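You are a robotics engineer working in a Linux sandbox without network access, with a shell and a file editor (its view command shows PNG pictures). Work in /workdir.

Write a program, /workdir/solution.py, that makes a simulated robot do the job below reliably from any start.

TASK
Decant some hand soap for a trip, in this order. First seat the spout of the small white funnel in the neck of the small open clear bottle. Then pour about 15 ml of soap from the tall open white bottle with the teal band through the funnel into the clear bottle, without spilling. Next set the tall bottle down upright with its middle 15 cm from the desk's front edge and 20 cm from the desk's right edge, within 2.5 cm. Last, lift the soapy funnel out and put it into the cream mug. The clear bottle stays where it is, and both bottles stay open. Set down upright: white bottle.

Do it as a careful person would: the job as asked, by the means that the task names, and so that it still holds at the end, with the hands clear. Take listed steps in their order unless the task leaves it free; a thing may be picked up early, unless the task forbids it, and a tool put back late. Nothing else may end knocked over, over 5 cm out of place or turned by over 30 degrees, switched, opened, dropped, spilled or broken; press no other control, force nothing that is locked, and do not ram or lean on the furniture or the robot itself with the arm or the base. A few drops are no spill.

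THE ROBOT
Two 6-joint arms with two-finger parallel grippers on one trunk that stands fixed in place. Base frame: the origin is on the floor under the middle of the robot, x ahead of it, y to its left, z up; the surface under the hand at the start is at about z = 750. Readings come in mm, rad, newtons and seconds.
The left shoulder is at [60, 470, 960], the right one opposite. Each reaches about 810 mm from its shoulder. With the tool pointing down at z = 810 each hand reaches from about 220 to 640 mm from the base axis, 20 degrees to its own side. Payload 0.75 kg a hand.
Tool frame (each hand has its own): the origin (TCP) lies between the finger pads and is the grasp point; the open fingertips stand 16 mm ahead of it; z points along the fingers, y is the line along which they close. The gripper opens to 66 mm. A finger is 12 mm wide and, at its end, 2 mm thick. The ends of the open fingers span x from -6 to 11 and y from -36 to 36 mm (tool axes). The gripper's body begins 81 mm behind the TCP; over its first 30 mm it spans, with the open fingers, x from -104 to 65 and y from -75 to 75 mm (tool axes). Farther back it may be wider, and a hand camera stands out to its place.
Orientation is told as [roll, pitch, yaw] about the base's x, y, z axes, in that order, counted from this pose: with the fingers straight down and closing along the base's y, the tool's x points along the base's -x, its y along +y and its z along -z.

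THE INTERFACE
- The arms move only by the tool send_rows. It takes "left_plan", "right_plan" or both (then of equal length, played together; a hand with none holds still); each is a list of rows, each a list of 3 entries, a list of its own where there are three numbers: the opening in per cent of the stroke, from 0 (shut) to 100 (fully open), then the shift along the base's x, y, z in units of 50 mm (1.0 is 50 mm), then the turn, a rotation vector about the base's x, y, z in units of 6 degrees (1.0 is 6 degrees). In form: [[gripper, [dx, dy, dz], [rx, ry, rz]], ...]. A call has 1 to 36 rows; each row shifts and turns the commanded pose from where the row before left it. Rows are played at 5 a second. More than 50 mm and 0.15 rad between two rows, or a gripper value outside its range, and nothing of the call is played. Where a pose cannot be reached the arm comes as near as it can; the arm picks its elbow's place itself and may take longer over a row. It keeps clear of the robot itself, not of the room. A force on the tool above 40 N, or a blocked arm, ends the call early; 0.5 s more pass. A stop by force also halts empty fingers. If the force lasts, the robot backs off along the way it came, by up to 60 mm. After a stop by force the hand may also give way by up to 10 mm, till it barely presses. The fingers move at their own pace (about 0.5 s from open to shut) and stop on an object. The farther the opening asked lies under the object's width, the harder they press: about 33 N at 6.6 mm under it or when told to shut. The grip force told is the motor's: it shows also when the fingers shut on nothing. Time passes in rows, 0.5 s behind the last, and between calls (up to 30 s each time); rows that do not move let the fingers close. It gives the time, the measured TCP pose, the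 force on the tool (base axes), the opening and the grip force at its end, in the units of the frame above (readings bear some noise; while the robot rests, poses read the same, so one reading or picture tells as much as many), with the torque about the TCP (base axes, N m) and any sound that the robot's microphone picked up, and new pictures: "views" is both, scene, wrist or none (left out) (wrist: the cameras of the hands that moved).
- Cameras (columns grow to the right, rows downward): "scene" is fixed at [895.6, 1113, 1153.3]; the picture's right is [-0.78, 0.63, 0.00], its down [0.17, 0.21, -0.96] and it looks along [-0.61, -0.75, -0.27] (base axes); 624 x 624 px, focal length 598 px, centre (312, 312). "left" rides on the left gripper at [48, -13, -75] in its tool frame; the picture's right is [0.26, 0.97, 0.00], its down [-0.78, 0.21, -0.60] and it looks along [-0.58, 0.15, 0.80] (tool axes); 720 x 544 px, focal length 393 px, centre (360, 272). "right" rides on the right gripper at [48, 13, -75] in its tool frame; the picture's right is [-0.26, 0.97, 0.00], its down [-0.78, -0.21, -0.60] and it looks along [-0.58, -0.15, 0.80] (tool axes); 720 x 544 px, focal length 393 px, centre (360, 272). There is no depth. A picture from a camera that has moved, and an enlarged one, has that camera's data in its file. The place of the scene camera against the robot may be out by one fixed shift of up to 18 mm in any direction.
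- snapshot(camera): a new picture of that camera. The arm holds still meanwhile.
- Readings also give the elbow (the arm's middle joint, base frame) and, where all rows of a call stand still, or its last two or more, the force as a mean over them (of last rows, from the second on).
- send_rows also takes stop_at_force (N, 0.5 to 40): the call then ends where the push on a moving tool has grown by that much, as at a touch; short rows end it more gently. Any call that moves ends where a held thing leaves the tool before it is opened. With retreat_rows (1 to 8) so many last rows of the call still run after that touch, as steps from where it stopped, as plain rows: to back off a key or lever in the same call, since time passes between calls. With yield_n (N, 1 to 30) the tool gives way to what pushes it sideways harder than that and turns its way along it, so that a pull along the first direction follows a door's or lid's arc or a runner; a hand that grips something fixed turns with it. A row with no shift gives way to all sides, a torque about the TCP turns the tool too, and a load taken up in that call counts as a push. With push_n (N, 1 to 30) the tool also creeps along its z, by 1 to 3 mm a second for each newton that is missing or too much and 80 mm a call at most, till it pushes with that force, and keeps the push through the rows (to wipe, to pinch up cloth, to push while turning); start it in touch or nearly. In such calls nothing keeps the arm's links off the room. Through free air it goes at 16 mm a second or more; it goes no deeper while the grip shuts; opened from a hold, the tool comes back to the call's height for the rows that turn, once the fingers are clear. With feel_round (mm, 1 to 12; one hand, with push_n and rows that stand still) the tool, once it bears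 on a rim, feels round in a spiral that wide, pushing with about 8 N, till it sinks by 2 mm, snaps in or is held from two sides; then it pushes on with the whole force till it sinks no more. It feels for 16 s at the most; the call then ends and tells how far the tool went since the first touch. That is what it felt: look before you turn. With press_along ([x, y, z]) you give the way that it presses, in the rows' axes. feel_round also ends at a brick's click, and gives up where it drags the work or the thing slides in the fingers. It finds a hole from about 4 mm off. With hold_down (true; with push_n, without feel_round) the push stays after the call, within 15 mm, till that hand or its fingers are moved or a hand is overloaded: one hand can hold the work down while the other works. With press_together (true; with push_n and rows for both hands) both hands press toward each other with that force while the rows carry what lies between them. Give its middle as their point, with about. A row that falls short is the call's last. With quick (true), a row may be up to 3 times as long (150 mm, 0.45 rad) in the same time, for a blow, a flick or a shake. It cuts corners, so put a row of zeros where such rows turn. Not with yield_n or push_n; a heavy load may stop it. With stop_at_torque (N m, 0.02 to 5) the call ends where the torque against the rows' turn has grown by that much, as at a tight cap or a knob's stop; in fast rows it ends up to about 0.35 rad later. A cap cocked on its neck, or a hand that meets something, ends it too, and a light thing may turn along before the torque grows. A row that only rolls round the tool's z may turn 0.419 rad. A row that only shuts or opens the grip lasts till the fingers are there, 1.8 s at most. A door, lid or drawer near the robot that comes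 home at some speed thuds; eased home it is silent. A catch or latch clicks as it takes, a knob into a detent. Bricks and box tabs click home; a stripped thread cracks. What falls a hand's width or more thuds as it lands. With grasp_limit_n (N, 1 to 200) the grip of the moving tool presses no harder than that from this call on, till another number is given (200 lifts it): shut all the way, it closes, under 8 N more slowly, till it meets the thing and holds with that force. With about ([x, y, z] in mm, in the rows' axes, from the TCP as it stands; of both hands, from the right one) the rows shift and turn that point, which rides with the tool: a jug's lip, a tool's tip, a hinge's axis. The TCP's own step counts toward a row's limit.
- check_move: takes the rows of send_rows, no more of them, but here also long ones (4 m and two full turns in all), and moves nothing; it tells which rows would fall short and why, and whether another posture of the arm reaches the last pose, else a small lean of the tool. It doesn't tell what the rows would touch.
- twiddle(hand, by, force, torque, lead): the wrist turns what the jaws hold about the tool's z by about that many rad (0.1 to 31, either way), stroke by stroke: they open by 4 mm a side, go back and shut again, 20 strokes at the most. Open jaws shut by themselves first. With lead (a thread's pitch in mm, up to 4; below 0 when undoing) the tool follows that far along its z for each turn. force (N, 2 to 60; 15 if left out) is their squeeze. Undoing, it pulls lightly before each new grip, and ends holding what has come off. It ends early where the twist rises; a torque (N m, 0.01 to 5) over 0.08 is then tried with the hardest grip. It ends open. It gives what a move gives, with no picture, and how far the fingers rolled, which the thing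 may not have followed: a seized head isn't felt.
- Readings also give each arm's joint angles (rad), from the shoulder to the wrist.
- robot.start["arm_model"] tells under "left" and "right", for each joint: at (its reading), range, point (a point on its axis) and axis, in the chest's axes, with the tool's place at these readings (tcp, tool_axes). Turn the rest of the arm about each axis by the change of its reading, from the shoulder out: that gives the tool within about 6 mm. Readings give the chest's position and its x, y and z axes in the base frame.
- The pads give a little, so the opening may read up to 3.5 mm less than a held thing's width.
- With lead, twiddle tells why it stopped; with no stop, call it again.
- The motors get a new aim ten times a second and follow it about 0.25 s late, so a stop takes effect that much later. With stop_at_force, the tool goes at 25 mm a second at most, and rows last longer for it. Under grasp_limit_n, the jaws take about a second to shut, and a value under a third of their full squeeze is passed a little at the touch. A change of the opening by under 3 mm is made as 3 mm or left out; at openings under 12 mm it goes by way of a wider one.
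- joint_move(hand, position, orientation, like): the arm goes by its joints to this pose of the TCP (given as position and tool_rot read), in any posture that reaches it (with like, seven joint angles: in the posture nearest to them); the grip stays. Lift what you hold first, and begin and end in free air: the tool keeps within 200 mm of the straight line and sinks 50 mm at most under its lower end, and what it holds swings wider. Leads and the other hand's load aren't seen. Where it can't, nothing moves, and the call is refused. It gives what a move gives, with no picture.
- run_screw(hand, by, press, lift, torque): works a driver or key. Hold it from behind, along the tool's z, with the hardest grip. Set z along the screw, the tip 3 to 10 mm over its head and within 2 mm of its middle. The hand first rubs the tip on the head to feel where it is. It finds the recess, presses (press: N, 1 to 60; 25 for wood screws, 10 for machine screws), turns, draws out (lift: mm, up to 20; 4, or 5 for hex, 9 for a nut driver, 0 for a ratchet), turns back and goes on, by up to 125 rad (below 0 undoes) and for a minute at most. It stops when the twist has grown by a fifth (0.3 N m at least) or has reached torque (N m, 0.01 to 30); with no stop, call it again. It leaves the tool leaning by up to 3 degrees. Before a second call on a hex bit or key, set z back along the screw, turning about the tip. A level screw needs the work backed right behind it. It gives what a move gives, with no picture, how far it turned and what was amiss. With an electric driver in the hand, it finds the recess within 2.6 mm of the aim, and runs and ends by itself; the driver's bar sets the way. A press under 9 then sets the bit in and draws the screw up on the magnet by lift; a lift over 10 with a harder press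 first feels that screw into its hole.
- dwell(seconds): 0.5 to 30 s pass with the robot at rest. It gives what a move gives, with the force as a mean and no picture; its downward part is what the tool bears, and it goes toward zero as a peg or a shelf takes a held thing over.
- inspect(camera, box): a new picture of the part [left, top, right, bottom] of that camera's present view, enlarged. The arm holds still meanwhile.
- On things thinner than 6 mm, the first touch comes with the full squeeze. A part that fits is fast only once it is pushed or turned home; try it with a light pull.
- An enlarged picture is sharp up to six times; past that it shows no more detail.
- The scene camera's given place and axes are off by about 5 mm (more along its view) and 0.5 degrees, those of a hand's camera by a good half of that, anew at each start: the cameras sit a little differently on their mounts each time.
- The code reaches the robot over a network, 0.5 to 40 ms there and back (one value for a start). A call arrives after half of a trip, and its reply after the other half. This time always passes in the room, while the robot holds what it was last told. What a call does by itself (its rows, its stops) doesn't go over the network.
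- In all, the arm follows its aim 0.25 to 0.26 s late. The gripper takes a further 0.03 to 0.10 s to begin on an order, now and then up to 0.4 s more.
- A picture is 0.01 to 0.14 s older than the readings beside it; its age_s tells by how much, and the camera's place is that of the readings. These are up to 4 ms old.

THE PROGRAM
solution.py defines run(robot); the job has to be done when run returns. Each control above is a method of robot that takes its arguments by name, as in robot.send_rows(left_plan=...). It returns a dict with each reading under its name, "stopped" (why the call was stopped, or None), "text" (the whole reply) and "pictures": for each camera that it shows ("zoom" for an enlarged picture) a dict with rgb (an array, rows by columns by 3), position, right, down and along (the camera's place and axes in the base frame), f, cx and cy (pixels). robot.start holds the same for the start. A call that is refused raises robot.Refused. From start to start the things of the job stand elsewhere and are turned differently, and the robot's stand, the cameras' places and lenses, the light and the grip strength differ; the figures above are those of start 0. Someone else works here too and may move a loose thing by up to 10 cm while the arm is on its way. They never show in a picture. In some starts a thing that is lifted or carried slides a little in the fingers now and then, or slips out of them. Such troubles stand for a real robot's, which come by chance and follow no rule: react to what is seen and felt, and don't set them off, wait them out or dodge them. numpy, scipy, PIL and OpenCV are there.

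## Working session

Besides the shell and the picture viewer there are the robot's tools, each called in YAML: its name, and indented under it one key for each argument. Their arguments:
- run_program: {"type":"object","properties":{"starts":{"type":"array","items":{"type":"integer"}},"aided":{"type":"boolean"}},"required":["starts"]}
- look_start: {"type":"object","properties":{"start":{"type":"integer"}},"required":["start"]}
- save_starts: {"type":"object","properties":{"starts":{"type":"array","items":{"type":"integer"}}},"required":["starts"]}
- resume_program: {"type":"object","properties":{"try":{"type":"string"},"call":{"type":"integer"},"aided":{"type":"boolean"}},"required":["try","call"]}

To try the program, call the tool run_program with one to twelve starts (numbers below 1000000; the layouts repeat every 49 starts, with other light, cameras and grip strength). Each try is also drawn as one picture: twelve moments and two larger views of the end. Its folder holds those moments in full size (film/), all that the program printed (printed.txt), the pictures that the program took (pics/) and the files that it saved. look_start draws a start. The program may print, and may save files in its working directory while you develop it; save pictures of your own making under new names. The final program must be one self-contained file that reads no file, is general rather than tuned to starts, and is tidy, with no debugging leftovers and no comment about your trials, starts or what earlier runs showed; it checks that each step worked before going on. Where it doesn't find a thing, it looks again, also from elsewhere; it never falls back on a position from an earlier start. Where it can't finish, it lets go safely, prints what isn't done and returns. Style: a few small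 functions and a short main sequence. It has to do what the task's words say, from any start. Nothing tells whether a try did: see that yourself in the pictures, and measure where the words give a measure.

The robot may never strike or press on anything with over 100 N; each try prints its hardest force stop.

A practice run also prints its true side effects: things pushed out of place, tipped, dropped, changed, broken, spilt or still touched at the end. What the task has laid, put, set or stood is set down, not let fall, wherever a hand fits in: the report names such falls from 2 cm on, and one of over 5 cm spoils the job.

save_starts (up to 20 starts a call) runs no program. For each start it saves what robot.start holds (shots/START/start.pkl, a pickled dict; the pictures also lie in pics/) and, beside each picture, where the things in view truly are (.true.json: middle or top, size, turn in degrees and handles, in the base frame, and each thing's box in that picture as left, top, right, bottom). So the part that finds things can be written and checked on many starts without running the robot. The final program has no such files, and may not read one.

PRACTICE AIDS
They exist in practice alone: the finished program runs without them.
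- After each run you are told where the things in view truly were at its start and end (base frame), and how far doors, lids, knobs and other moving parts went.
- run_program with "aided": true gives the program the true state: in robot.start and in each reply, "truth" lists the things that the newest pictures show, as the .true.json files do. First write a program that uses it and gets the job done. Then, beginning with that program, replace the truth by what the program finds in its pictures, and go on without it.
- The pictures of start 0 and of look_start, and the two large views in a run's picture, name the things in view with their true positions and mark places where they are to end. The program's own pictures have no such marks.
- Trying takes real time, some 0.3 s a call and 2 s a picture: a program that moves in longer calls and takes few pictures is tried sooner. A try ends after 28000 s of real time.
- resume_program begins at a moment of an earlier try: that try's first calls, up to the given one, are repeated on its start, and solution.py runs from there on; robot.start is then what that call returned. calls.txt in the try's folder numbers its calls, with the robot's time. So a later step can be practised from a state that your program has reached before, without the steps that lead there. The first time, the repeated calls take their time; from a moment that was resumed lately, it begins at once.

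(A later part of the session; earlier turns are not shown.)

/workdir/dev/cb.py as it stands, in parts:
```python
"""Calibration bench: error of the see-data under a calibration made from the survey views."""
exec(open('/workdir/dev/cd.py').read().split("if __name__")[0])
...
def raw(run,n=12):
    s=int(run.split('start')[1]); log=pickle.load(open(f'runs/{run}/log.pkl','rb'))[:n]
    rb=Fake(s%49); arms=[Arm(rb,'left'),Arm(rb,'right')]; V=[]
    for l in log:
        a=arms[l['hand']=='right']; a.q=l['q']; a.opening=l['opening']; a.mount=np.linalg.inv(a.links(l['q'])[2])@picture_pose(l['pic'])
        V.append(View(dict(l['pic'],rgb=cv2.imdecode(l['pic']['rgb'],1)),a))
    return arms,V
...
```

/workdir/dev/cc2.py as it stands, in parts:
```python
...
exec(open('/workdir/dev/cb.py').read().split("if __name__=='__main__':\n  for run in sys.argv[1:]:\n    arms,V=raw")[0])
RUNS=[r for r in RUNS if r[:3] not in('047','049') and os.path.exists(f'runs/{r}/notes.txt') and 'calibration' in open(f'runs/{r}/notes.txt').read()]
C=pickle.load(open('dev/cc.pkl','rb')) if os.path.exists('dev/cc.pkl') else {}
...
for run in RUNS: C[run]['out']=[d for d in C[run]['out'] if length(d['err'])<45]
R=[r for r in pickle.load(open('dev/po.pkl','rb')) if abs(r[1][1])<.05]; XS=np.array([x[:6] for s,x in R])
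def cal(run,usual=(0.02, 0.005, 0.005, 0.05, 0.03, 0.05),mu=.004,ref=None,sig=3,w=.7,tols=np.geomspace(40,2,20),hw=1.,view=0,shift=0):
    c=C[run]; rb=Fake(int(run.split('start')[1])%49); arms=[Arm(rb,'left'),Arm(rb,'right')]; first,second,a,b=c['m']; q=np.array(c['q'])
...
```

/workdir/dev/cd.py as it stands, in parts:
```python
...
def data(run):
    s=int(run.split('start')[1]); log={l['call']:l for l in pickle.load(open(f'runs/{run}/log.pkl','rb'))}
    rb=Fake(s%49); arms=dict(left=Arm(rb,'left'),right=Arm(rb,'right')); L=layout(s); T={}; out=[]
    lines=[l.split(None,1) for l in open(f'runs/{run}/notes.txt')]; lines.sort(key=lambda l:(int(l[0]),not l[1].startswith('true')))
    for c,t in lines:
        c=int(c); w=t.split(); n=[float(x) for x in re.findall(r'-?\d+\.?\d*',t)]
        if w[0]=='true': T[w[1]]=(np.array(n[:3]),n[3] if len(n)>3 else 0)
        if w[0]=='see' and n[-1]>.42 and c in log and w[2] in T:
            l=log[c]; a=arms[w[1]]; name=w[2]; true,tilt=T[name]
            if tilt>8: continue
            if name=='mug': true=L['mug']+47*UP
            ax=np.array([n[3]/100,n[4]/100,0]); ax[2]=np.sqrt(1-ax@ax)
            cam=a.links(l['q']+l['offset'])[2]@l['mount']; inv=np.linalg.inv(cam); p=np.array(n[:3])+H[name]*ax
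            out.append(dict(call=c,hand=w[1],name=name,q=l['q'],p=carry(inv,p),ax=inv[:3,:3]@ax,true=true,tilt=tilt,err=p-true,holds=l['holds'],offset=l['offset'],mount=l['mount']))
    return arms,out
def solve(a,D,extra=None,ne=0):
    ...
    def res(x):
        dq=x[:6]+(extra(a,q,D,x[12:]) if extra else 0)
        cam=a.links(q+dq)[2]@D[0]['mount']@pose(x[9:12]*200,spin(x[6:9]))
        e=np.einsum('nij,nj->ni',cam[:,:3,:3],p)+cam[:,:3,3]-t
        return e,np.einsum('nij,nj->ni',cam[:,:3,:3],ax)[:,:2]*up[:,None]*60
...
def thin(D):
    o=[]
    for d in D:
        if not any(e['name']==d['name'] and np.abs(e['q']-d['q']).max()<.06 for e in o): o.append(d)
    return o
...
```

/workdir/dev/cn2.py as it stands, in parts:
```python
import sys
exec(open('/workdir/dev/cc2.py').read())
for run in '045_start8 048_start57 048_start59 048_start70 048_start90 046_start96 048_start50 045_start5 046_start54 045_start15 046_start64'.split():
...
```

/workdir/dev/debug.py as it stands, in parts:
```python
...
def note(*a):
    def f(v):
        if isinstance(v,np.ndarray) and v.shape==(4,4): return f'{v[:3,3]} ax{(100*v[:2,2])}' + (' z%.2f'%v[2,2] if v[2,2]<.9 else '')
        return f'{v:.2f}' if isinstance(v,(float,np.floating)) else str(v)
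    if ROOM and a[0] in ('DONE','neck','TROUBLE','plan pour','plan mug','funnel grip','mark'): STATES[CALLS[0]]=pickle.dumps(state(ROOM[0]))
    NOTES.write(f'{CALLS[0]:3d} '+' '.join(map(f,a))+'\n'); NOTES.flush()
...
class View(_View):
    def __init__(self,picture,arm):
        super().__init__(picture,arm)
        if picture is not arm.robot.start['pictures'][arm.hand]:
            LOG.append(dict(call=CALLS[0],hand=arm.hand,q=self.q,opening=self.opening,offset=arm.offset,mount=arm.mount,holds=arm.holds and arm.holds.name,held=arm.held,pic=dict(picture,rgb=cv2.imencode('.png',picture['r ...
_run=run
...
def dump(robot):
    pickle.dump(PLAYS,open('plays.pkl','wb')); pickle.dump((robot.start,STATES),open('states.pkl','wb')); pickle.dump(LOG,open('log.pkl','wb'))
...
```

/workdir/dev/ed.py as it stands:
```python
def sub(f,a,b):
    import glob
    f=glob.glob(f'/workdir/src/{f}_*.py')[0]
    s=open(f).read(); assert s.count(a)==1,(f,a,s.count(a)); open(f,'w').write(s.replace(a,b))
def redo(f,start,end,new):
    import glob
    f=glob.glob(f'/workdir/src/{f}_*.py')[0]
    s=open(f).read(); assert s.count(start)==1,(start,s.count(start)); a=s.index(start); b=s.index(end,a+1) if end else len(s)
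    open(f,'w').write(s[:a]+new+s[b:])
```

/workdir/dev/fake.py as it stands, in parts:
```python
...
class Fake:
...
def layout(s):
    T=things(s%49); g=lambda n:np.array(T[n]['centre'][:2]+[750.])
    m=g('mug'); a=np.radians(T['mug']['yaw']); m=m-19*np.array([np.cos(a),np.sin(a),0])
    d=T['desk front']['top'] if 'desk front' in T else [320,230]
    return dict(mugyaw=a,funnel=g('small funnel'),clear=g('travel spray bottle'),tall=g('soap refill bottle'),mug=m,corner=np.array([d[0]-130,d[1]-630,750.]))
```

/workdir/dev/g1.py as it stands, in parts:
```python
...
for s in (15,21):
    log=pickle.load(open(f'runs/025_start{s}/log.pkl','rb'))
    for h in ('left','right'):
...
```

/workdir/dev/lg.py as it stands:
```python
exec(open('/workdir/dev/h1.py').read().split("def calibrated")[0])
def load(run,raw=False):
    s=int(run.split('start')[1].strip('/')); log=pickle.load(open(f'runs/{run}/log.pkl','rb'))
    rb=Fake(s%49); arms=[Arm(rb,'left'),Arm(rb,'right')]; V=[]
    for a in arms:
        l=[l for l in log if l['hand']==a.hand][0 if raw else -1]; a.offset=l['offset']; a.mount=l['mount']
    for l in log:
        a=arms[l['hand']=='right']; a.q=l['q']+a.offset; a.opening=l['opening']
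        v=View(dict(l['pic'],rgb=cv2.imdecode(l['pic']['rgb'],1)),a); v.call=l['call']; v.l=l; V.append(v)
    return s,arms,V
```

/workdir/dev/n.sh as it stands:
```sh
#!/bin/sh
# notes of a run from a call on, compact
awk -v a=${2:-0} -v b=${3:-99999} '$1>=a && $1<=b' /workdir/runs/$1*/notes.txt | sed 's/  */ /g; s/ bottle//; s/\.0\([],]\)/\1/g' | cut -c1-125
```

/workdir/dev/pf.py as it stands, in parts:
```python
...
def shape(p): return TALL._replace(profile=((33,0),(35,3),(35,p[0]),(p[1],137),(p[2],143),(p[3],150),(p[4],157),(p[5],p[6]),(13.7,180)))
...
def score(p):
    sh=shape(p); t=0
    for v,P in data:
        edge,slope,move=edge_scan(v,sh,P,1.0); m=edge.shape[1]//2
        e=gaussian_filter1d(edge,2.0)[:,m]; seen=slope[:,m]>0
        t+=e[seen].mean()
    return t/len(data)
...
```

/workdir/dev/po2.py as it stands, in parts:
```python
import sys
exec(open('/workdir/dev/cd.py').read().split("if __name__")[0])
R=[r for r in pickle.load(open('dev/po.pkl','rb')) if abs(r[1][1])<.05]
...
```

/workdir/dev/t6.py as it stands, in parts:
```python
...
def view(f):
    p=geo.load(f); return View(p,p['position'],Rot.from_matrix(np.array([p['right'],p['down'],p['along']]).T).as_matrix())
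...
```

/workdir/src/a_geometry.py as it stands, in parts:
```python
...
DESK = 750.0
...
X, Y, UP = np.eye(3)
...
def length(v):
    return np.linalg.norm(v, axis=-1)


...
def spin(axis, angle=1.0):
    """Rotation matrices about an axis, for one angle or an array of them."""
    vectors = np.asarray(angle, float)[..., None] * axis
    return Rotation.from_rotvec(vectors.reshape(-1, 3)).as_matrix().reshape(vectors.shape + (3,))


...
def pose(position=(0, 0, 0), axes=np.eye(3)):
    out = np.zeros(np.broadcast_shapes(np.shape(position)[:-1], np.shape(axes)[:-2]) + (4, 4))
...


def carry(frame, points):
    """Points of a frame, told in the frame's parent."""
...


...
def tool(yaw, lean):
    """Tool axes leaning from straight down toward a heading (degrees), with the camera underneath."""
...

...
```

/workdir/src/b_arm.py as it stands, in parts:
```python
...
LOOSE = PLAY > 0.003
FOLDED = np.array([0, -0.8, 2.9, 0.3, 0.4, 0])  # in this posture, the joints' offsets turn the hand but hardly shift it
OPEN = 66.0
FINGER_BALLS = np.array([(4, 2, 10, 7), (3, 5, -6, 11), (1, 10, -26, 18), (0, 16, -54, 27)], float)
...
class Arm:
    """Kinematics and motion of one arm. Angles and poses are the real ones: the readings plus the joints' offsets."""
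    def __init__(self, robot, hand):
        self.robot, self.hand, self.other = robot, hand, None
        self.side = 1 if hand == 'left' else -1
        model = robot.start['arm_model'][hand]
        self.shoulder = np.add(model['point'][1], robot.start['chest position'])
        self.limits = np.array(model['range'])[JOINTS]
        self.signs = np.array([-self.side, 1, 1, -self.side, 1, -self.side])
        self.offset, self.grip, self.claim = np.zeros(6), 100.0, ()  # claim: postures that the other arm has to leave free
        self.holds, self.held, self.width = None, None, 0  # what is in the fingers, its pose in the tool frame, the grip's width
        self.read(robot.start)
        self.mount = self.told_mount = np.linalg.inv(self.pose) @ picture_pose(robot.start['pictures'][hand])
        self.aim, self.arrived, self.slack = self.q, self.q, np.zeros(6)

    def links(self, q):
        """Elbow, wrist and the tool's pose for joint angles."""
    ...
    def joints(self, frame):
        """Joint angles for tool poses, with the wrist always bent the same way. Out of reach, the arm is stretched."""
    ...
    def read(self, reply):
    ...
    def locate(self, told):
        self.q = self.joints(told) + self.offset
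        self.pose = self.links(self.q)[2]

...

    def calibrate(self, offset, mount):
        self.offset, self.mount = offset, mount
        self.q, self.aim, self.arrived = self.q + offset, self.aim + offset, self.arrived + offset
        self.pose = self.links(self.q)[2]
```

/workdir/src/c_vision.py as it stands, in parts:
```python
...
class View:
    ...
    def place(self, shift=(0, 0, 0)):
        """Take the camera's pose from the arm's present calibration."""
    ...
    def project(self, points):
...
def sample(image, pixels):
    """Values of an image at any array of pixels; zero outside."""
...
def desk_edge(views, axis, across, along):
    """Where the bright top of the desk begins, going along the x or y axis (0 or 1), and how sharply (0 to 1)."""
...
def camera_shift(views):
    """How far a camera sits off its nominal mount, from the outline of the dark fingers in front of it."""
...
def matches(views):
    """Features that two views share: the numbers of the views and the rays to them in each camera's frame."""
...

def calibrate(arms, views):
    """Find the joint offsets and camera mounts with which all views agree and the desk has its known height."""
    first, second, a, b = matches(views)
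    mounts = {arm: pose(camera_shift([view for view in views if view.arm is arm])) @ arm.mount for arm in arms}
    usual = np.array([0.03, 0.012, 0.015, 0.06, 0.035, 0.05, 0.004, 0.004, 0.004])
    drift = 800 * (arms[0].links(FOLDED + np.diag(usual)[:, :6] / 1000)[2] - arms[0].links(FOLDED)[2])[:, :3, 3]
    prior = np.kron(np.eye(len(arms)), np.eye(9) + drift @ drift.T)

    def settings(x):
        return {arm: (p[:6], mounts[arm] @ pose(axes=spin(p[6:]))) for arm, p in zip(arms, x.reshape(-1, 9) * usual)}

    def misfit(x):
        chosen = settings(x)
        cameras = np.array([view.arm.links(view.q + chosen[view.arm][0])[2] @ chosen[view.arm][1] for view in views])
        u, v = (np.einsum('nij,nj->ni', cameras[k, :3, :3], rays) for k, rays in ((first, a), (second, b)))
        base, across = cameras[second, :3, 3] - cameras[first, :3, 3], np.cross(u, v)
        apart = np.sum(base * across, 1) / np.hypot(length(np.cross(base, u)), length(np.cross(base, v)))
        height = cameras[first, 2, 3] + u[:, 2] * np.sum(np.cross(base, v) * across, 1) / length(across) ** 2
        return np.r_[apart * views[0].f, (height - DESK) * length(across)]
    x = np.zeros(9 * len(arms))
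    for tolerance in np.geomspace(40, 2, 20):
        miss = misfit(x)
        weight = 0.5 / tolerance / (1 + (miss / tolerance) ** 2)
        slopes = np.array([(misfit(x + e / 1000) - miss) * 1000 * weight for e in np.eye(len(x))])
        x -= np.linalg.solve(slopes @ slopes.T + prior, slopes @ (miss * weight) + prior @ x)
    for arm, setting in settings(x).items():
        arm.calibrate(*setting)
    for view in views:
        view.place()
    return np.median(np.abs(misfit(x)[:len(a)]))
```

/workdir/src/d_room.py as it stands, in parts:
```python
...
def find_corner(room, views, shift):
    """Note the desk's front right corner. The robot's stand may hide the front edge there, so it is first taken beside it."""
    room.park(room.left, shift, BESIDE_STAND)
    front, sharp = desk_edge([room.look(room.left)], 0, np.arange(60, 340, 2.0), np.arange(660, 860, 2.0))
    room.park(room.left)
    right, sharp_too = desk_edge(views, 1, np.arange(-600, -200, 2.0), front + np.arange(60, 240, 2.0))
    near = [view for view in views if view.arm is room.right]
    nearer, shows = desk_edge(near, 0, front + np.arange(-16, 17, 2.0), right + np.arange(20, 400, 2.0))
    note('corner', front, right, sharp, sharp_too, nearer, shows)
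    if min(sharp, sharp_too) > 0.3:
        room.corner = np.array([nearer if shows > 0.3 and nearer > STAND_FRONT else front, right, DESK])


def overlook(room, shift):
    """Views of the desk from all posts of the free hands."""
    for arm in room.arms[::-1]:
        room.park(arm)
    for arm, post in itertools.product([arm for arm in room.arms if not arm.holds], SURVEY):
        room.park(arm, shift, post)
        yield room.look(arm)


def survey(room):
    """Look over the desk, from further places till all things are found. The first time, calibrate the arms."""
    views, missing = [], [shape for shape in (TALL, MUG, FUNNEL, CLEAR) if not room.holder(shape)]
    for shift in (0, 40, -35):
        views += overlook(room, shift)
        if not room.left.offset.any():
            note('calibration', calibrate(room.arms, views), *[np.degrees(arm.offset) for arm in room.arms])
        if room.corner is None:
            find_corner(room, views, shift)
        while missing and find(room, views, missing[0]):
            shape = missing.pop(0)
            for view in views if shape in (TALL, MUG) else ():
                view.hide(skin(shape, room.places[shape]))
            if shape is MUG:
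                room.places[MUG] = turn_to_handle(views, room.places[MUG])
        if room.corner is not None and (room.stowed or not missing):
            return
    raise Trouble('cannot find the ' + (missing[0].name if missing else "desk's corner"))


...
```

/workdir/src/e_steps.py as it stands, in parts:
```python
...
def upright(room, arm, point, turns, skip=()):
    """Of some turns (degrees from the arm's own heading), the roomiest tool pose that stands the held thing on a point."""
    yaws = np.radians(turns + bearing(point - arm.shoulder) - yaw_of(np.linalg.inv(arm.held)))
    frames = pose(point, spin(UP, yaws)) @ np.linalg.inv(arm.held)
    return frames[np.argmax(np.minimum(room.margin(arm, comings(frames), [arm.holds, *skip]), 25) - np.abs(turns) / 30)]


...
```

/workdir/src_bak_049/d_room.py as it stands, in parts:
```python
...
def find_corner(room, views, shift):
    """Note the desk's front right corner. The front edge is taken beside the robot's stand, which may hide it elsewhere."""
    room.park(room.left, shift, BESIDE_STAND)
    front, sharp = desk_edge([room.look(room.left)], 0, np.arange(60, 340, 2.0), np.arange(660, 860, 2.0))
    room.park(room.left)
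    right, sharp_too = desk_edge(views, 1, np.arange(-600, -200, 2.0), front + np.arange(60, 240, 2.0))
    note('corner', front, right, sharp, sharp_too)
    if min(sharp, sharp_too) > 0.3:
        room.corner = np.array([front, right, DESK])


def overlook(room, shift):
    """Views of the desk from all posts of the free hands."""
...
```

```bash
cd /workdir; cat > dev/fe3.py <<'E'
__name__='x'
exec(open('/workdir/dev/cd.py').read())
np.set_printoptions(precision=1,suppress=True,linewidth=200)
def edge2(view,along):
    out=[]; across=np.arange(0,280,1.)
    for ang in np.arange(-2,2.1,.25):
        R=spin(UP,np.radians(ang))
        grid=(across[:,None,None]*X+along[:,None]*Y)@R.T+[60,470,750]
        free = cv2.erode(sample(view.free, view.project(grid)), np.ones((5, 5)))
        light = gaussian_filter(np.log(sample(view.light.min(-1), view.project(grid)) + 10), 1)
        g=free*np.gradient(light,axis=0); score=np.sum(g,1)/len(along); i=score.argmax()
        out.append((score.max(),ang,grid[i][g[i]>.5*np.percentile(g[i],90)]))
    return max(out,key=lambda o:o[0])[2]
for s in (134,125,128,129,131,138,118,112):
    run=[r for r in os.listdir('runs') if r[:3] in('051','053') and r.endswith(f'start{s}')][0]
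    arms,out=data(run); a=arms['left']; D=thin([d for d in out if d['hand']=='left'])
    _,_,V=load(f'054_start{s}'); c=layout(s)['corner']; rays=[];qs=[]
    for v in [V[12],V[15],V[16]]:
        P=edge2(v,np.arange(160,560,2.))
        for p in P[[3,-3]]: rays.append(carry(np.linalg.inv(v.tool@D[0]['mount']),p)); qs.append(v.q)
    rays=np.array(rays); qs=np.array(qs)
    q=np.array([d['q'] for d in D]); p=np.array([d['p'] for d in D]); t=np.array([d['true'] for d in D]); ax=np.array([d['ax'] for d in D]); up=np.array([d['tilt']<.5 for d in D])
    for mode in ('plain','shoulder','gain'):
        def res(x):
            def cams(q): return pose(x[12:15]*200*(mode=='shoulder'))@a.links(q+x[:6]+(mode=='gain')*x[15:]*np.sin(q-q.mean(0)*0))[2]@D[0]['mount']@pose(x[9:12]*200,spin(x[6:9]))
            cam=cams(q); e=np.einsum('nij,nj->ni',cam[:,:3,:3],p)+cam[:,:3,3]-t
            k=cams(qs); r=np.einsum('nij,nj->ni',k[:,:3,:3],rays); hit=k[:,:3,3]+r*((750-k[:,2,3])/r[:,2])[:,None]
            return e,np.einsum('nij,nj->ni',cam[:,:3,:3],ax)[:,:2]*up[:,None]*60,hit[:,0]-c[0]
        f=lambda x:np.r_[res(x)[0].ravel(),res(x)[1].ravel(),res(x)[2],x[:6]*10,x[6:12]*100,x[12:]*10]
        o=least_squares(f,np.r_[D[0]['offset'],np.zeros(15)],loss='soft_l1',f_scale=1.5); x=o.x
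        print(s,mode,'cost %.0f'%o.cost,'%.1f'%length(res(x)[0]).mean(),res(x)[2],np.degrees(x[:6]),x[12:15]*200 if mode=='shoulder' else np.degrees(x[15:]) if mode=='gain' else '')
E
python3 dev/fe3.py
```

```text
134 plain cost 87 2.4 [ 0.1 -3.   7.9  5.   9.8  5.3] [ 3.1 -0.6  1.8 -6.2 -4.4  0.2] 
134 shoulder cost 32 1.8 [-0.8  0.1  0.8  0.8  0.7 -0.6] [ 1.8  0.5 -0.2 -6.2 -4.  -1.6] [-13.4  -3.9  -3.3]
134 gain cost 40 1.8 [-1.5  0.5  1.3  0.6  1.5 -1.5] [ 1.8  0.2  2.  -5.9 -1.6 -3.1] [ 1.8 -0.5 -1.6 -2.  -1.8  0.2]
125 plain cost 63 3.0 [-3.2 -0.3  2.   2.3  2.7  4.9] [ 0.9 -0.9  1.8  0.6 -2.4  6.5] 
125 shoulder cost 30 2.4 [-0.3 -0.1  0.7 -0.1 -0.3  0.3] [ 0.  -0.5  0.2  0.4 -1.8  6.2] [-8.4 -0.7 -5.3]
125 gain cost 35 2.5 [-0.9  0.8  1.2 -0.9  0.7 -0.2] [-0.1 -0.5  0.7  0.7 -1.1  5.2] [ 1.  -0.2  0.6 -0.5 -1.2  0.1]
128 plain cost 55 2.3 [ 1.   1.6 -4.4 -3.3 -6.9 -5.9] [ 0.5  0.7 -0.7 -3.   1.8 -2. ] 
128 shoulder cost 15 1.2 [ 0.3 -0.2  0.3  0.9 -1.3 -0.3] [ 1.2  0.1  0.2 -3.1  2.  -1.5] [ 8.6  0.1 -5. ]
128 gain cost 16 1.1 [ 1.6 -1.  -0.4  0.6 -1.9  0.6] [ 1.6  0.6  0.7 -3.1  1.3 -0.3] [-1.4  0.  -1.1  0.5  0.   0.3]
129 plain cost 48 2.3 [-0.   3.4 -2.7 -2.5 -3.2 -3.9] [-0.9  1.1 -1.6  1.3  2.9 -1.7] 
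129 shoulder cost 15 1.5 [-0.6 -0.1  0.6  0.2  0.4 -0.2] [-0.1 -0.3 -0.2  0.8  2.9 -0.8] [ 8.4  0.6 -7.8]
129 gain cost 17 1.7 [-0.1 -0.2 -0.  -0.1  0.   0.5] [ 0.2  1.  -1.   0.8  2.8  0.5] [-1.2 -0.6  0.   0.1 -0.7 -0.3]
131 plain cost 41 2.0 [ 0.1 -2.1  3.2  1.4  5.1  2.2] [ 0.9 -0.5  1.1 -0.2 -2.1  1.6] 
131 shoulder cost 19 1.6 [-0.2 -0.5 -0.   0.4  1.1  0.2] [ 0.  -0.6  0.6 -0.3 -1.7  0.5] [-5.2 -5.9 -3.1]
131 gain cost 18 1.4 [-0.3  0.  -0.1  0.4  1.2 -0.4] [ 0.3  0.1  4.1 -0.1 -0.8  0.1] [ 0.8 -0.7 -4.1 -1.1 -0.5  0.1]
138 plain cost 18 1.5 [-0.1  1.  -0.6 -1.  -1.8 -0.9] [-1.3  0.4 -0.6  2.8  1.2 -3.1] 
138 shoulder cost 11 1.3 [-0.4  0.   0.5 -0.3 -0.3  0.4] [-0.8  0.2 -0.   2.7  0.8 -2.5] [2.8 2.5 0.1]
138 gain cost 12 1.3 [-0.2 -0.2  0.4 -0.4 -0.4  0.6] [-0.9  0.1 -1.8  2.8  0.5 -2.6] [-0.4  0.1  1.8  0.   0.1  0.3]
118 plain cost 42 1.8 [-0.7 -1.1  3.1  1.9  3.6  3.6] [ 1.7 -0.5  2.1 -1.8 -3.9  2. ] 
118 shoulder cost 15 1.1 [-0.7 -0.3  1.1  0.7 -0.1 -0. ] [ 0.5  0.1  0.3 -1.7 -2.9  1. ] [-9.  -1.8 -3.6]
118 gain cost 16 1.2 [-0.2  0.2  0.7 -0.1  0.1 -0.2] [ 0.8 -0.5  2.9 -1.5 -0.6  0.2] [ 1.  -0.1 -1.7 -1.6 -2.5  0.4]
112 plain cost 35 2.0 [-0.2 -1.5  2.7  1.   3.3  2.2] [ 1.2 -0.4  1.1 -1.5 -2.3 -2.4] 
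112 shoulder cost 13 1.2 [-0.2  0.4  0.6 -0.  -0.  -0.5] [ 0.3 -0.2  0.2 -1.3 -1.9 -3.4] [-7.  -2.9 -3.1]
112 gain cost 18 1.6 [-0.1  0.4  0.2 -0.2  0.5 -0.2] [ 0.6 -0.4  4.2 -1.  -2.1 -3.9] [ 0.7  0.  -3.5 -1.   0.5  0.5]
```

```bash
cd /workdir; cat dev/cb.py | head -50; cat > dev/fe4.py <<'E'
__name__='x'
exec(open('/workdir/dev/fe3.py').read().split("for s in (134")[0])
RUNS=sorted(r for r in os.listdir('runs') if '040'<=r[:3]<='053' and r[:3] not in('047','049','052') and os.path.exists(f'runs/{r}/log.pkl') and 'calibration' in open(f'runs/{r}/notes.txt').read())
OUT=[]
for run in RUNS:
  s=int(run.split('start')[1]); arms,out=data(run)
  for h,a in arms.items():
    D=thin([d for d in out if d['hand']==h and length(d['err'])<25])
    if len(D)<8: continue
    rays=[];qs=[]; c=layout(s)['corner']
    if h=='left':
        V=load(f'054_start{s}')[2] if os.path.exists(f'runs/054_start{s}') else load(run)[2]
        for v in [V[12],V[16]] if os.path.exists(f'runs/054_start{s}') else [V[12]]:
            P=edge2(v,np.arange(160,560,2.))
            for p in P[[3,-3]]: rays.append(carry(np.linalg.inv(v.tool@D[0]['mount']),p)); qs.append(v.q)
    rays=np.array(rays).reshape(-1,3); qs=np.array(qs).reshape(-1,6)
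    q=np.array([d['q'] for d in D]); p=np.array([d['p'] for d in D]); t=np.array([d['true'] for d in D]); ax=np.array([d['ax'] for d in D]); up=np.array([d['tilt']<.5 for d in D])
    def res(x):
        def cams(q): return pose(x[12:15]*200*[1,a.side,1])@a.links(q+x[:6])[2]@D[0]['mount']@pose(x[9:12]*200,spin(x[6:9]))
        cam=cams(q); e=np.einsum('nij,nj->ni',cam[:,:3,:3],p)+cam[:,:3,3]-t; o=[e.ravel(),(np.einsum('nij,nj->ni',cam[:,:3,:3],ax)[:,:2]*up[:,None]*60).ravel()]
        if len(qs): k=cams(qs); r=np.einsum('nij,nj->ni',k[:,:3,:3],rays); hit=k[:,:3,3]+r*((750-k[:,2,3])/r[:,2])[:,None]; o.append(hit[:,0]-c[0])
        return np.concatenate(o)
    o=least_squares(lambda x:np.r_[res(x),x[:6]*10,x[6:12]*100,x[12:]*10],np.r_[D[0]['offset'],np.zeros(9)],loss='soft_l1',f_scale=1.5); x=o.x
    r=res(x); w=(1+(r/1.5)**2)**-.25; J=np.array([(res(x+e/1e4)-r)*1e4 for e in np.eye(15)]).T
    OUT.append(dict(run=run,h=h,J=J*w[:,None],y=(J@x-r)*w,x=x)); print(run,h,len(D),np.degrees(x[:6]),x[12:]*200,flush=True)
pickle.dump(OUT,open('dev/fe4.pkl','wb'))
E
python3 dev/fe4.py | tail -40
```

```text
"""Calibration bench: error of the see-data under a calibration made from the survey views."""
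exec(open('/workdir/dev/cd.py').read().split("if __name__")[0])
RUNS='039_start12 039_start3 044_start0 044_start5 044_start21 044_start35 045_start5 045_start8 045_start15 045_start39'.split()+[d[5:] for d in sorted(glob.glob('runs/04[6-9]*')+glob.glob('runs/05*')) if os.path.exists(d+'/log.pkl')]
def raw(run,n=12):
    s=int(run.split('start')[1]); log=pickle.load(open(f'runs/{run}/log.pkl','rb'))[:n]
    rb=Fake(s%49); arms=[Arm(rb,'left'),Arm(rb,'right')]; V=[]
    for l in log:
        a=arms[l['hand']=='right']; a.q=l['q']; a.opening=l['opening']; a.mount=np.linalg.inv(a.links(l['q'])[2])@picture_pose(l['pic'])
        V.append(View(dict(l['pic'],rgb=cv2.imdecode(l['pic']['rgb'],1)),a))
    return arms,V
def judge(arms,out):
    r=[]
    for a in arms:
        D=thin([d for d in out if d['hand']==a.hand])
        if len(D)<3: r.append(np.nan); continue
        e=np.array([carry(a.links(d['q']+a.offset)[2]@a.mount,d['p'])-d['true'] for d in D]); r.append(length(e[:,:2]).mean())
    return r
def residuals(V,first,second,a,b):
    cameras=np.array([v.arm.links(v.q+v.arm.offset)[2]@v.arm.mount for v in V])
    u, v = (np.einsum('nij,nj->ni', cameras[k, :3, :3], rays) for k, rays in ((first, a), (second, b)))
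    base, across = cameras[second, :3, 3] - cameras[first, :3, 3], np.cross(u, v)
    apart = np.sum(base * across, 1) / np.hypot(length(np.cross(base, u)), length(np.cross(base, v)))*393
    P=cameras[first,:3,3]+u*(np.sum(np.cross(base, v) * across, 1) / length(across) ** 2)[:,None]
    return apart,P
if __name__=='__main__':
  for run in sys.argv[1:]:
    arms,V=raw(run); _,out=data(run); m=list(matches(V)); calibrate(arms,V)
    for tag in ('est','true'):
        if tag=='true':
            for a in arms:
                D=thin([d for d in out if d['hand']==a.hand]); x,_=solve(a,D); a.offset=x[:6]; a.mount=D[0]['mount']@pose(x[9:12]*200,spin(x[6:9]))
        r,P=residuals(V,*m); kind=(m[0]>=6)*1+(m[1]>=6)
        print(run,tag,np.round(judge(arms,out),1),[f'{n}: {np.sum(kind==k)} <1.5:{np.sum(np.abs(r[kind==k])<1.5)} <5:{np.sum(np.abs(r[kind==k])<5)} desk:{np.sum((np.abs(r)<5)&(kind==k)&(np.abs(P[:,2]-750)<8))}' for k,n in enumerate(('LL','LR','RR'))])Traceback (most recent call last):
  File "/workdir/dev/fe4.py", line 15, in <module>
    for p in P[[3,-3]]: rays.append(carry(np.linalg.inv(v.tool@D[0]['mount']),p)); qs.append(v.q)
             ~^^^^^^^^
IndexError: index 3 is out of bounds for axis 0 with size 0
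```

```bash
cd /workdir; sed -i 's/for p in P\[\[3,-3\]\]: rays.append(carry(np.linalg.inv(v.tool@D\[0\]/for p in P[[3,-3]] if len(P)>60 and abs(P[0,0]-c[0])<30 else []: rays.append(carry(np.linalg.inv(v.tool@D[0]/' dev/fe4.py; python3 dev/fe4.py | tail -30; cat > dev/fe5.py <<'E'
import pickle,numpy as np
from scipy.optimize import minimize
np.set_printoptions(precision=2,suppress=True,linewidth=200)
O=pickle.load(open('dev/fe4.pkl','rb')); print(len(O))
N=[(o['J'].T@o['J'],o['J'].T@o['y'],o['y']@o['y'],len(o['y'])) for o in O]
def nll(p,useS=True):
    sd=np.exp(p[:15]); s=np.exp(p[15]); L=np.diag(sd)
    if useS: L[12:,:6]=p[16:].reshape(3,6)*sd[:6]
    t=0
    for A,b,c,n in N:
        M=np.eye(15)+L.T@A@L/s**2; v=L.T@b/s**2
        t+=c/s**2-v@np.linalg.solve(M,v)+np.linalg.slogdet(M)[1]+2*n*np.log(s)
    return t/2
p0=np.r_[np.log([.01,.01,.01,.05,.03,.04,.005,.005,.005,.005,.005,.005,.01,.01,.01]),0,np.zeros(18)]
for useS in (False,True):
    o=minimize(nll,p0,args=(useS,),method='L-BFGS-B'); p=o.x; sd=np.exp(p[:15])
    print(o.fun,'deg',np.degrees(sd[:9]),'mm',sd[9:]*200,'noise',np.exp(p[15])); print(p[16:].reshape(3,6)*200)
E
python3 dev/fe5.py
```

```text
051_start114 right 15 [ 0.9  0.1 -0.3 -3.   2.2 -4.5] [ 5.6 -2.6 -3.9]
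051_start116 left 8 [ 0.1  0.3 -0.1  0.9 -0.6  2.9] [-0.8  3.3  1.6]
051_start116 right 17 [-0.3 -0.2  0.1  1.2  0.5 -3. ] [ 1.8  0.  -1.4]
051_start117 right 16 [-0.6  0.7 -0.7  2.2 -2.5 -1.9] [-9.1  6.2  1.4]
051_start118 left 12 [ 0.6  0.3 -0.2 -1.7 -2.7  1.1] [-9.6 -0.4 -5.2]
051_start118 right 15 [-0.5  0.2 -0.1  1.2  1.8  1. ] [ 5.6  0.1 -1.7]
051_start123 left 16 [-0.1 -0.7  1.3  2.2  0.8 -0.1] [13.9  4.8 -4.7]
051_start123 right 13 [ 0.4 -0.1  0.2 -2.5 -1.8  1.4] [-8.  -4.8 -0.1]
053_start124 left 8 [ 1.  -0.5 -1.2 -2.5  1.2 -0.7] [ -1.9   1.3 -11.7]
053_start124 right 12 [-1.  -0.1 -0.2  0.7  0.4 -3. ] [  0.5  -1.1 -11.6]
053_start125 left 11 [ 0.  -0.5  0.1  0.4 -1.8  6.2] [-8.4 -0.5 -5.6]
053_start125 right 15 [-0.7  0.1  0.1  2.3  1.6 -1.8] [ 8.4  2.9 -0.3]
053_start127 left 14 [-0.4 -0.5  0.2  1.1 -1.2  2.3] [-5.6  0.1 -1.9]
053_start127 right 14 [ 0.5 -0.1  0.2 -2.  -1.1  2.2] [-1.4 -1.2 -1.3]
053_start128 left 10 [ 1.2  0.1  0.1 -3.1  2.  -1.4] [ 8.7  0.6 -5.6]
053_start128 right 19 [-0.2 -0.1  0.1 -0.3 -0.2  2.2] [-1.3 -0.6 -2.7]
053_start129 left 11 [-0.1 -0.2 -0.3  0.8  2.9 -0.7] [ 8.4  1.1 -7.8]
053_start129 right 15 [-0.3 -0.2  0.5  0.1  0.4 -1.1] [ 1.4 -1.9 -0.2]
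053_start131 left 13 [ 0.  -0.6  0.5 -0.3 -1.7  0.5] [-5.2 -5.7 -3.4]
053_start131 right 13 [ 0.9  0.1  0.4 -3.8 -1.6  0.9] [-3.4 -5.6 -2.8]
053_start132 left 11 [-0.5 -0.  -0.7  1.3  1.5 -1.2] [ 1.4  1.8 -5. ]
053_start132 right 13 [ 0.5  0.1  0.2 -2.3  0.4 -0.4] [-0.2 -2.2  1.5]
053_start134 left 14 [ 1.8  0.5 -0.3 -6.2 -3.9 -1.5] [-13.2  -3.1  -4. ]
053_start134 right 13 [ 0.1  0.1 -0.3 -0.9  0.3 -0.9] [-0.3 -1.6 -1.3]
053_start136 left 10 [-0.3 -0.5  0.6  0.6 -0.5 -0.1] [ 0.1 -1.2 -3.8]
053_start136 right 17 [ 0.2  0.3 -0.6 -0.1  0.3  1.4] [-0.8  1.6 -1.6]
053_start138 left 10 [-0.8  0.2 -0.   2.7  0.8 -2.5] [2.8 2.6 0.1]
053_start138 right 17 [-1.4 -0.6 -0.   4.3  0.  -0.9] [-2.2  1.4 -2.2]
053_start140 left 14 [ 0.1 -0.3 -0.  -0.4  0.3  2.1] [-0.  -1.2 -2.8]
053_start140 right 13 [ 0.4  0.3 -0.3 -0.7 -0.9 -2. ] [-2.7  1.6 -0. ]
91
2781.4136700249474 deg [0.84 0.21 0.24 2.46 1.49 2.17 0.17 0.24 0.02] mm [1.8  2.97 1.33 5.09 2.47 3.52] noise 0.6353572978250182
[[0. 0. 0. 0. 0. 0.]
 [0. 0. 0. 0. 0. 0.]
 [0. 0. 0. 0. 0. 0.]]
2555.796916598547 deg [0.82 0.24 0.26 2.46 1.49 2.17 0.17 0.26 0.02] mm [1.38 2.72 1.17 0.94 0.87 2.65] noise 0.6401982219365558
[[250.82  93.8  340.85  79.11 188.24  -5.9 ]
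 [325.13   1.99  -8.93 145.16  -7.3    1.62]
 [ 86.28 701.59 209.27  59.2   -2.68   6.78]]
```

```bash
cd /workdir; cat > dev/fe6.py <<'E'
__name__='x'
exec(open('/workdir/dev/cd.py').read())
from scipy.optimize import minimize
np.set_printoptions(precision=2,suppress=True,linewidth=200)
O=pickle.load(open('dev/fe4.pkl','rb'))
N=[(o['J'].T@o['J'],o['J'].T@o['y'],o['y']@o['y'],len(o['y'])) for o in O]
def like(L,s,m=np.zeros(15)):
    t=0
    for A,b,c,n in N:
        c=c-2*m@b+m@A@m; b=b-A@m
        M=np.eye(L.shape[1])+L.T@A@L/s**2; v=L.T@b/s**2
        t+=c/s**2-v@np.linalg.solve(M,v)+np.linalg.slogdet(M)[1]+2*n*np.log(s)
    return t/2
sd0=np.log([.005,.005,.005,.05,.03,.04,.005,.005,.005,.005,.005,.005,.01,.01,.01])
def f(p):
    sd=np.exp(p[:15]); L=np.diag(sd); L[np.ix_([0,1,2,12,13,14],[3,4])]=p[16:28].reshape(6,2)*sd[3:5]
    return like(L,np.exp(p[15]),np.r_[p[28:]/100])
o=minimize(f,np.r_[sd0,0,np.zeros(27)],method='L-BFGS-B'); p=o.x; sd=np.exp(p[:15])
print(o.fun,'deg',np.degrees(sd[:9]),'mm',sd[9:]*200,'noise',np.exp(p[15])); print(p[16:28].reshape(6,2).T*[1,1,1,200,200,200]); print('mean',np.degrees(p[28:37]/100),p[37:]*2)
E
python3 dev/fe6.py
```

```text
2407.17685552828 deg [0.17 0.16 0.13 2.46 1.49 2.13 0.13 0.02 0.24] mm [1.51 1.66 0.95 1.24 1.22 1.64] noise 0.6502485402000568
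[[ -0.32  -0.04   0.02  -1.66  35.58  11.22]
 [  0.02  -0.01  -0.02 190.12  -0.81 -11.35]]
mean [ 0.06 -0.03 -0.06 -0.05  0.14  0.16 -0.01  0.3  -0.28] [ 0.18  2.17  0.76  0.55  0.76 -2.88]
```

```bash
cd /workdir; cat > dev/cc3.py <<'E'
exec(open('/workdir/dev/cc2.py').read().split("R=[r for r in pickle")[0].replace("not in('047','049')","not in('047','049','052','054')"))
exec(open('/workdir/dev/cc2.py').read().split("R=[r for r in pickle")[1].split('\n',1)[1].join(["R=[r for r in pickle.load(open('dev/po.pkl','rb')) if abs(r[1][1])<.05]; XS=np.array([x[:6] for s,x in R])\n",'']))
def cal3(run,j=.004,sh=(1.5,2,3),mu=.004,w=.5,hw=1.,tols=np.geomspace(40,2,20),dz=0):
    c=C[run]; rb=Fake(int(run.split('start')[1])%49); arms=[Arm(rb,'left'),Arm(rb,'right')]; first,second,a,b=c['m']; q=np.array(c['q'])
    U=np.diag([j,j,j,.045,.028,.04,*sh,mu,mu,mu]); U[3,0]=-.32*.045; U[4,6]=190*.028
    def st(x): return [(p[:6],m@pose(axes=spin(p[9:])),p[6:9]+[0,0,dz]) for m,p in zip(c['mounts'],x.reshape(2,12)@U)]
    def misfit(x):
        cameras=np.concatenate([pose(s[2])@arm.links(q[6*i:6*i+6]+s[0])[2]@s[1] for i,(arm,s) in enumerate(zip(arms,st(x)))])
        u, v = (np.einsum('nij,nj->ni', cameras[k, :3, :3], rays) for k, rays in ((first, a), (second, b)))
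        base, across = cameras[second, :3, 3] - cameras[first, :3, 3], np.cross(u, v)
        apart = np.sum(base * across, 1) / np.hypot(length(np.cross(base, u)), length(np.cross(base, v)))
        height = cameras[first, 2, 3] + u[:, 2] * np.sum(np.cross(base, v) * across, 1) / length(across) ** 2
        return np.r_[apart * 393, (height - DESK) * length(across)*hw]
    x=np.zeros(24)
    for tolerance in tols:
        miss = misfit(x)
        weight = w / tolerance / (1 + (miss / tolerance) ** 2)
        slopes = np.array([(misfit(x + e / 1000) - miss) * 1000 * weight for e in np.eye(len(x))])
        x -= np.linalg.solve(slopes @ slopes.T + np.eye(len(x)), slopes @ (miss * weight) + x)
    for arm,s in zip(arms,st(x)): arm.offset,arm.mount=s[:2]; arm.shoulder=arm.shoulder+s[2]
    return arms,x
def judge3(arms,out):
    r=[]
    for a in arms:
        D=thin([d for d in out if d['hand']==a.hand and length(d['err'])<25])
        if len(D)<3: r.append([np.nan]*3); continue
        e=np.array([carry(a.links(d['q']+a.offset)[2]@a.mount,d['p'])-d['true'] for d in D]); r.append([length(e[:,:2]).mean(),e[:,2].mean(),np.abs(e[:,2]).mean()])
    return r
def bench3(tag,f=cal3,**k):
    R=np.array([judge3(f(run,**k)[0],C[run]['out']) for run in RUNS[::2]]).reshape(-1,3); r=R[:,0]
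    print(f'{tag:22s} {np.nanmean(r):.2f} rms {np.sqrt(np.nanmean(r**2)):.2f} z {np.nanmean(R[:,1]):.1f} {np.nanmean(R[:,2]):.1f} worst',np.sort(r[r>0])[::-1][:8],flush=True)
if __name__=='__main__':
    print(len(RUNS))
    bench3('old',cal,usual=(0.03, 0.012, 0.015, 0.06, 0.035, 0.05),ref=(0, -0.8, 2.9, 0.3, 0.4, 0),sig=1.25,w=.5)
    bench3('new'); bench3('j.003 w.3',j=.003,w=.3); bench3('w.2',j=.003,w=.2); bench3('dz',j=.003,w=.3,dz=-2.5,sh=(1.5,2,2)); bench3('mu',j=.003,w=.3,mu=.006)
E
time python3 dev/cc3.py
```

```text
52
old                    2.63 rms 2.74 z 0.8 1.9 worst [4.6 4.2 4.2 4.  3.7 3.6 3.6 3.5]
new                    2.33 rms 2.47 z 0.5 1.5 worst [6.  3.5 3.5 3.4 3.4 3.4 3.2 3.2]
j.003 w.3              2.41 rms 2.59 z 0.4 1.4 worst [6.  4.9 4.4 3.7 3.5 3.5 3.4 3.2]
w.2                    2.91 rms 3.48 z 0.4 1.5 worst [13.3  7.6  6.2  6.   4.5  4.1  3.8  3.7]
dz                     2.41 rms 2.57 z -1.2 1.7 worst [5.9 4.9 4.6 3.6 3.4 3.4 3.3 3.2]
mu                     2.41 rms 2.59 z 0.4 1.4 worst [6.1 5.  4.3 3.6 3.4 3.4 3.3 3.2]
real	2m22.932s
user	2m32.587s
sys	0m5.035s
```

```bash
cd /workdir; export PYTHONPATH=$PYTHONPATH:dev; python3 - <<'E'
from ed import *
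sub('b',"""FOLDED = np.array([0, -0.8, 2.9, 0.3, 0.4, 0])  # in this posture, the joints' offsets turn the hand but hardly shift it
""","")
sub('b',"""        self.offset, self.grip, self.claim = np.zeros(6), 100.0, ()  # claim: postures that the other arm has to leave free
        self.holds, self.held, self.width = None, None, 0  # what is in the fingers, its pose in the tool frame, the grip's width
""","""        self.offset, self.shift = np.zeros(6), np.zeros(3)  # how far the joints and the shoulder are off their readings
        self.holds, self.held = None, None  # what is in the fingers, and its pose in the tool frame
        self.grip, self.width = 100.0, 0.0  # the opening asked for (per cent), and that at which the fingers took hold
        self.claim = ()  # postures to come, which the other arm has to leave free
""")
sub('b',"self.q = self.joints(told) + self.offset","self.q = self.joints(pose(self.shift) @ told) + self.offset")
sub('b',"""    def calibrate(self, offset, mount):
        self.offset, self.mount = offset, mount
""","""    def calibrate(self, offset, shift, mount):
        self.offset, self.shift, self.shoulder, self.mount = offset, shift, self.shoulder + shift, mount
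""")
redo('c','def calibrate(arms','        u, v = ','''def calibrate(arms, views):
    """Find the errors of the arms and their cameras with which all views agree and the desk has its known height."""
    first, second, a, b = matches(views)
    mounts = {arm: pose(camera_shift([view for view in views if view.arm is arm])) @ arm.mount for arm in arms}
    usual = np.diag([0.004, 0.004, 0.004, 0.045, 0.028, 0.04, 1.5, 2, 3, 0.004, 0.004, 0.004])  # joints, shoulder, camera
    usual[3, 0], usual[4, 6] = -0.0144, 5.3  # errors of the wrist come with others, so that the fingertips hardly shift

    def settings(x):
        return {arm: (p[:6], p[6:9], mounts[arm] @ pose(axes=spin(p[9:]))) for arm, p in zip(arms, x.reshape(2, 12) @ usual)}

    def camera(view, offset, shift, mount):
        return pose(shift) @ view.arm.links(view.q + offset)[2] @ mount

    def misfit(x):
        chosen = settings(x)
        cameras = np.array([camera(view, *chosen[view.arm]) for view in views])
''')
sub('c',"x = np.zeros(9 * len(arms))","x = np.zeros(24)")
sub('c',"np.linalg.solve(slopes @ slopes.T + prior, slopes @ (miss * weight) + prior @ x)","np.linalg.solve(slopes @ slopes.T + np.eye(len(x)), slopes @ (miss * weight) + x)")
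sub('c',"""        view.place()
    return np.median(np.abs(misfit(x)[:len(a)]))""","""        view.place()""")
sub('d',"""            note('calibration', calibrate(room.arms, views), *[np.degrees(arm.offset) for arm in room.arms])
""","""            calibrate(room.arms, views)
            note('calibration', *[np.r_[np.degrees(arm.offset), arm.shift] for arm in room.arms])
""")
E
sed -i 's/offset=arm.offset,mount=arm.mount,holds/offset=arm.offset,shift=arm.shift,mount=arm.mount,holds/' dev/debug.py
sed -i "s/a.offset=l\['offset'\]; a.mount=l\['mount'\]/a.offset=l['offset']; a.mount=l['mount']; a.shoulder=a.shoulder+l.get('shift',0)/" dev/lg.py
sed -i "s/cam=a.links(l\['q'\]+l\['offset'\])\[2\]@l\['mount'\]/cam=pose(l.get('shift',np.zeros(3)))@a.links(l['q']+l['offset'])[2]@l['mount']/" dev/cd.py
cat > dev/fe2.py <<'E'
__name__='x'
exec(open('/workdir/dev/cb.py').read())
E=[]
for r in sorted(glob.glob('runs/054*')):
    run=r[5:]; arms,V=raw(run,18); s=int(run.split('start')[1]); c=layout(s)['corner']
    calibrate(arms,V[:12])
    for v in V[12:]: v.place()
    R=[desk_edge([v],0,np.arange(60,340,1.0),np.arange(660,860,2.0)) for v in (V[12],V[16],V[17])]
    right,sh2=desk_edge(V[:12],1,np.arange(-600,-200,1.),R[0][0]+np.arange(60,240,2.))
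    f2,sh3=desk_edge(V[6:12],0,R[0][0]+np.arange(-16,17,1.),right+np.arange(20,400,2.))
    E.append([x[0]-c[0] for x in R]+[right-c[1]]); print(s,c[0],*E[-1],'right arm',f2-c[0],round(sh3,2))
E=np.array(E); print(E.mean(0),E.std(0),np.sqrt((E**2).mean(0)))
E
python3 dev/fe2.py
```

```text
112 140.0 2.0 2.0 2.0 1.0 right arm 9.0 0.01
118 140.0 1.0 2.0 0.0 1.0 right arm 14.0 0.01
124 190.0 2.0 2.0 0.0 1.0 right arm 0.0 0.43
125 140.0 2.0 2.0 1.0 0.0 right arm 13.0 0.01
127 140.0 2.0 2.0 1.0 -3.0 right arm 10.0 0.01
128 190.0 -4.0 -2.0 -3.0 -1.0 right arm -1.0 0.43
129 190.0 0.0 -1.0 -2.0 -2.0 right arm 1.0 0.41
131 190.0 4.0 5.0 4.0 -3.0 right arm -4.0 0.38
132 140.0 1.0 1.0 1.0 -2.0 right arm 8.0 0.01
134 190.0 5.0 2.0 1.0 -1.0 right arm -1.0 0.44
136 140.0 1.0 1.0 1.0 0.0 right arm 11.0 0.01
138 140.0 -1.0 -1.0 -1.0 0.0 right arm -2.0 0.01
[ 1.2  1.2  0.4 -0.8] [2.2 1.8 1.8 1.4] [2.5 2.2 1.8 1.6]
```

```bash
cd /workdir; export PYTHONPATH=$PYTHONPATH:dev; python3 - <<'E'
from ed import *
redo('d',"    near = [view for view in views if view.arm is room.right]","def overlook","""    note('corner', front, right, sharp, sharp_too)
    if min(sharp, sharp_too) > 0.3:
        room.corner = np.array([front, right, DESK])


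""")
sub('d',"The robot's stand may hide the front edge there, so it is first taken beside it.","The robot's stand may hide the front edge there, so that is taken beside it.")
E
for r in runs/053*; do echo $r calls $(tail -1 $r/notes.txt | awk '{print $1}') misses $(grep -c " miss " $r/notes.txt) necks $(grep -c " neck " $r/notes.txt) draws $(grep -c " draw " $r/notes.txt) maxdraw $(grep " draw " $r/notes.txt | awk '{print $NF}' | sort -g | tail -1) troubles: $(grep TROUBLE $r/notes.txt | cut -c1-70 | head -3 | tr '\n' ';'); done; sh dev/n.sh 053_start131 | grep -E "true clear|DONE|neck|draw|grip [lr]"
```

```text
runs/053_start124 calls 313 misses 10 necks 1 draws 5 maxdraw 0.94 troubles: 38 TROUBLE seat_funnel the funnel is not where it was;
runs/053_start125 calls 311 misses 24 necks 1 draws 5 maxdraw -0.03 troubles:
runs/053_start127 calls 298 misses 22 necks 1 draws 6 maxdraw 0.32 troubles:
runs/053_start128 calls 348 misses 38 necks 2 draws 11 maxdraw 1.03 troubles:
runs/053_start129 calls 470 misses 7 necks 1 draws 5 maxdraw 0.18 troubles: 40 TROUBLE seat_funnel the funnel is not where it was;163 TROUBLE pour the tall bottle has slid in the fingers;270 TROUBLE pour the tall bottle has slid in the fingers;
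runs/053_start131 calls 263 misses 7 necks 1 draws 6 maxdraw -0.04 troubles:
runs/053_start132 calls 251 misses 7 necks 1 draws 5 maxdraw 0.54 troubles:
runs/053_start134 calls 268 misses 6 necks 1 draws 6 maxdraw 0.81 troubles:
runs/053_start136 calls 318 misses 33 necks 2 draws 12 maxdraw 0.62 troubles:
runs/053_start138 calls 458 misses 62 necks 3 draws 18 maxdraw 0.69 troubles:
runs/053_start140 calls 286 misses 7 necks 1 draws 5 maxdraw 0.95 troubles:
runs/053_start141 calls 195 misses 0 necks 0 draws 0 maxdraw troubles: 39 TROUBLE seat_funnel the funnel is not where it was; 92 TROUBLE seat_funnel the left arm does not reach;109 TROUBLE seat_funnel the left arm does not reach;
 1 true clear [491, -13, 789] 0
 33 funnel grip left -120.00 45.00 25.00
 68 neck [486.5 -11.9 756.7] ax[ 1.6 -1. ] 0.41 [0.1 3.9 0.4]
 89 DONE seat_funnel
184 DONE pour
198 DONE set_down
198 funnel grip left -140.00 40.00 25.00
214 true clear [491, -13, 789] 1
215 true clear [491, -13, 789] 0
216 true clear [491, -13, 789] 1
221 draw [0. 0. 0.] [-1.1 -1.6 0.8] -0.04
222 true clear [492, -14, 790] 1
223 draw [-1.7 0.7 2.2] [ 0.3 -1.9 0.5] -0.26
224 true clear [493, -16, 790] 4
225 draw [ 0.6 -0.1 10.5] [ 1.6 -4.5 1.1] -0.45
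226 true clear [493, -16, 790] 5
227 draw [-0.1 0.3 19.4] [ 1.3 -3.9 1. ] -0.34
228 true clear [495, -19, 789] 0
229 draw [-0.8 0.9 23.8] [ 4.2 -4.6 0.2] -1.00
231 draw [ 0.5 -0.6 32.3] [ 4.1 -3.8 -0.2] -1.01
263 DONE stow_funnel
```

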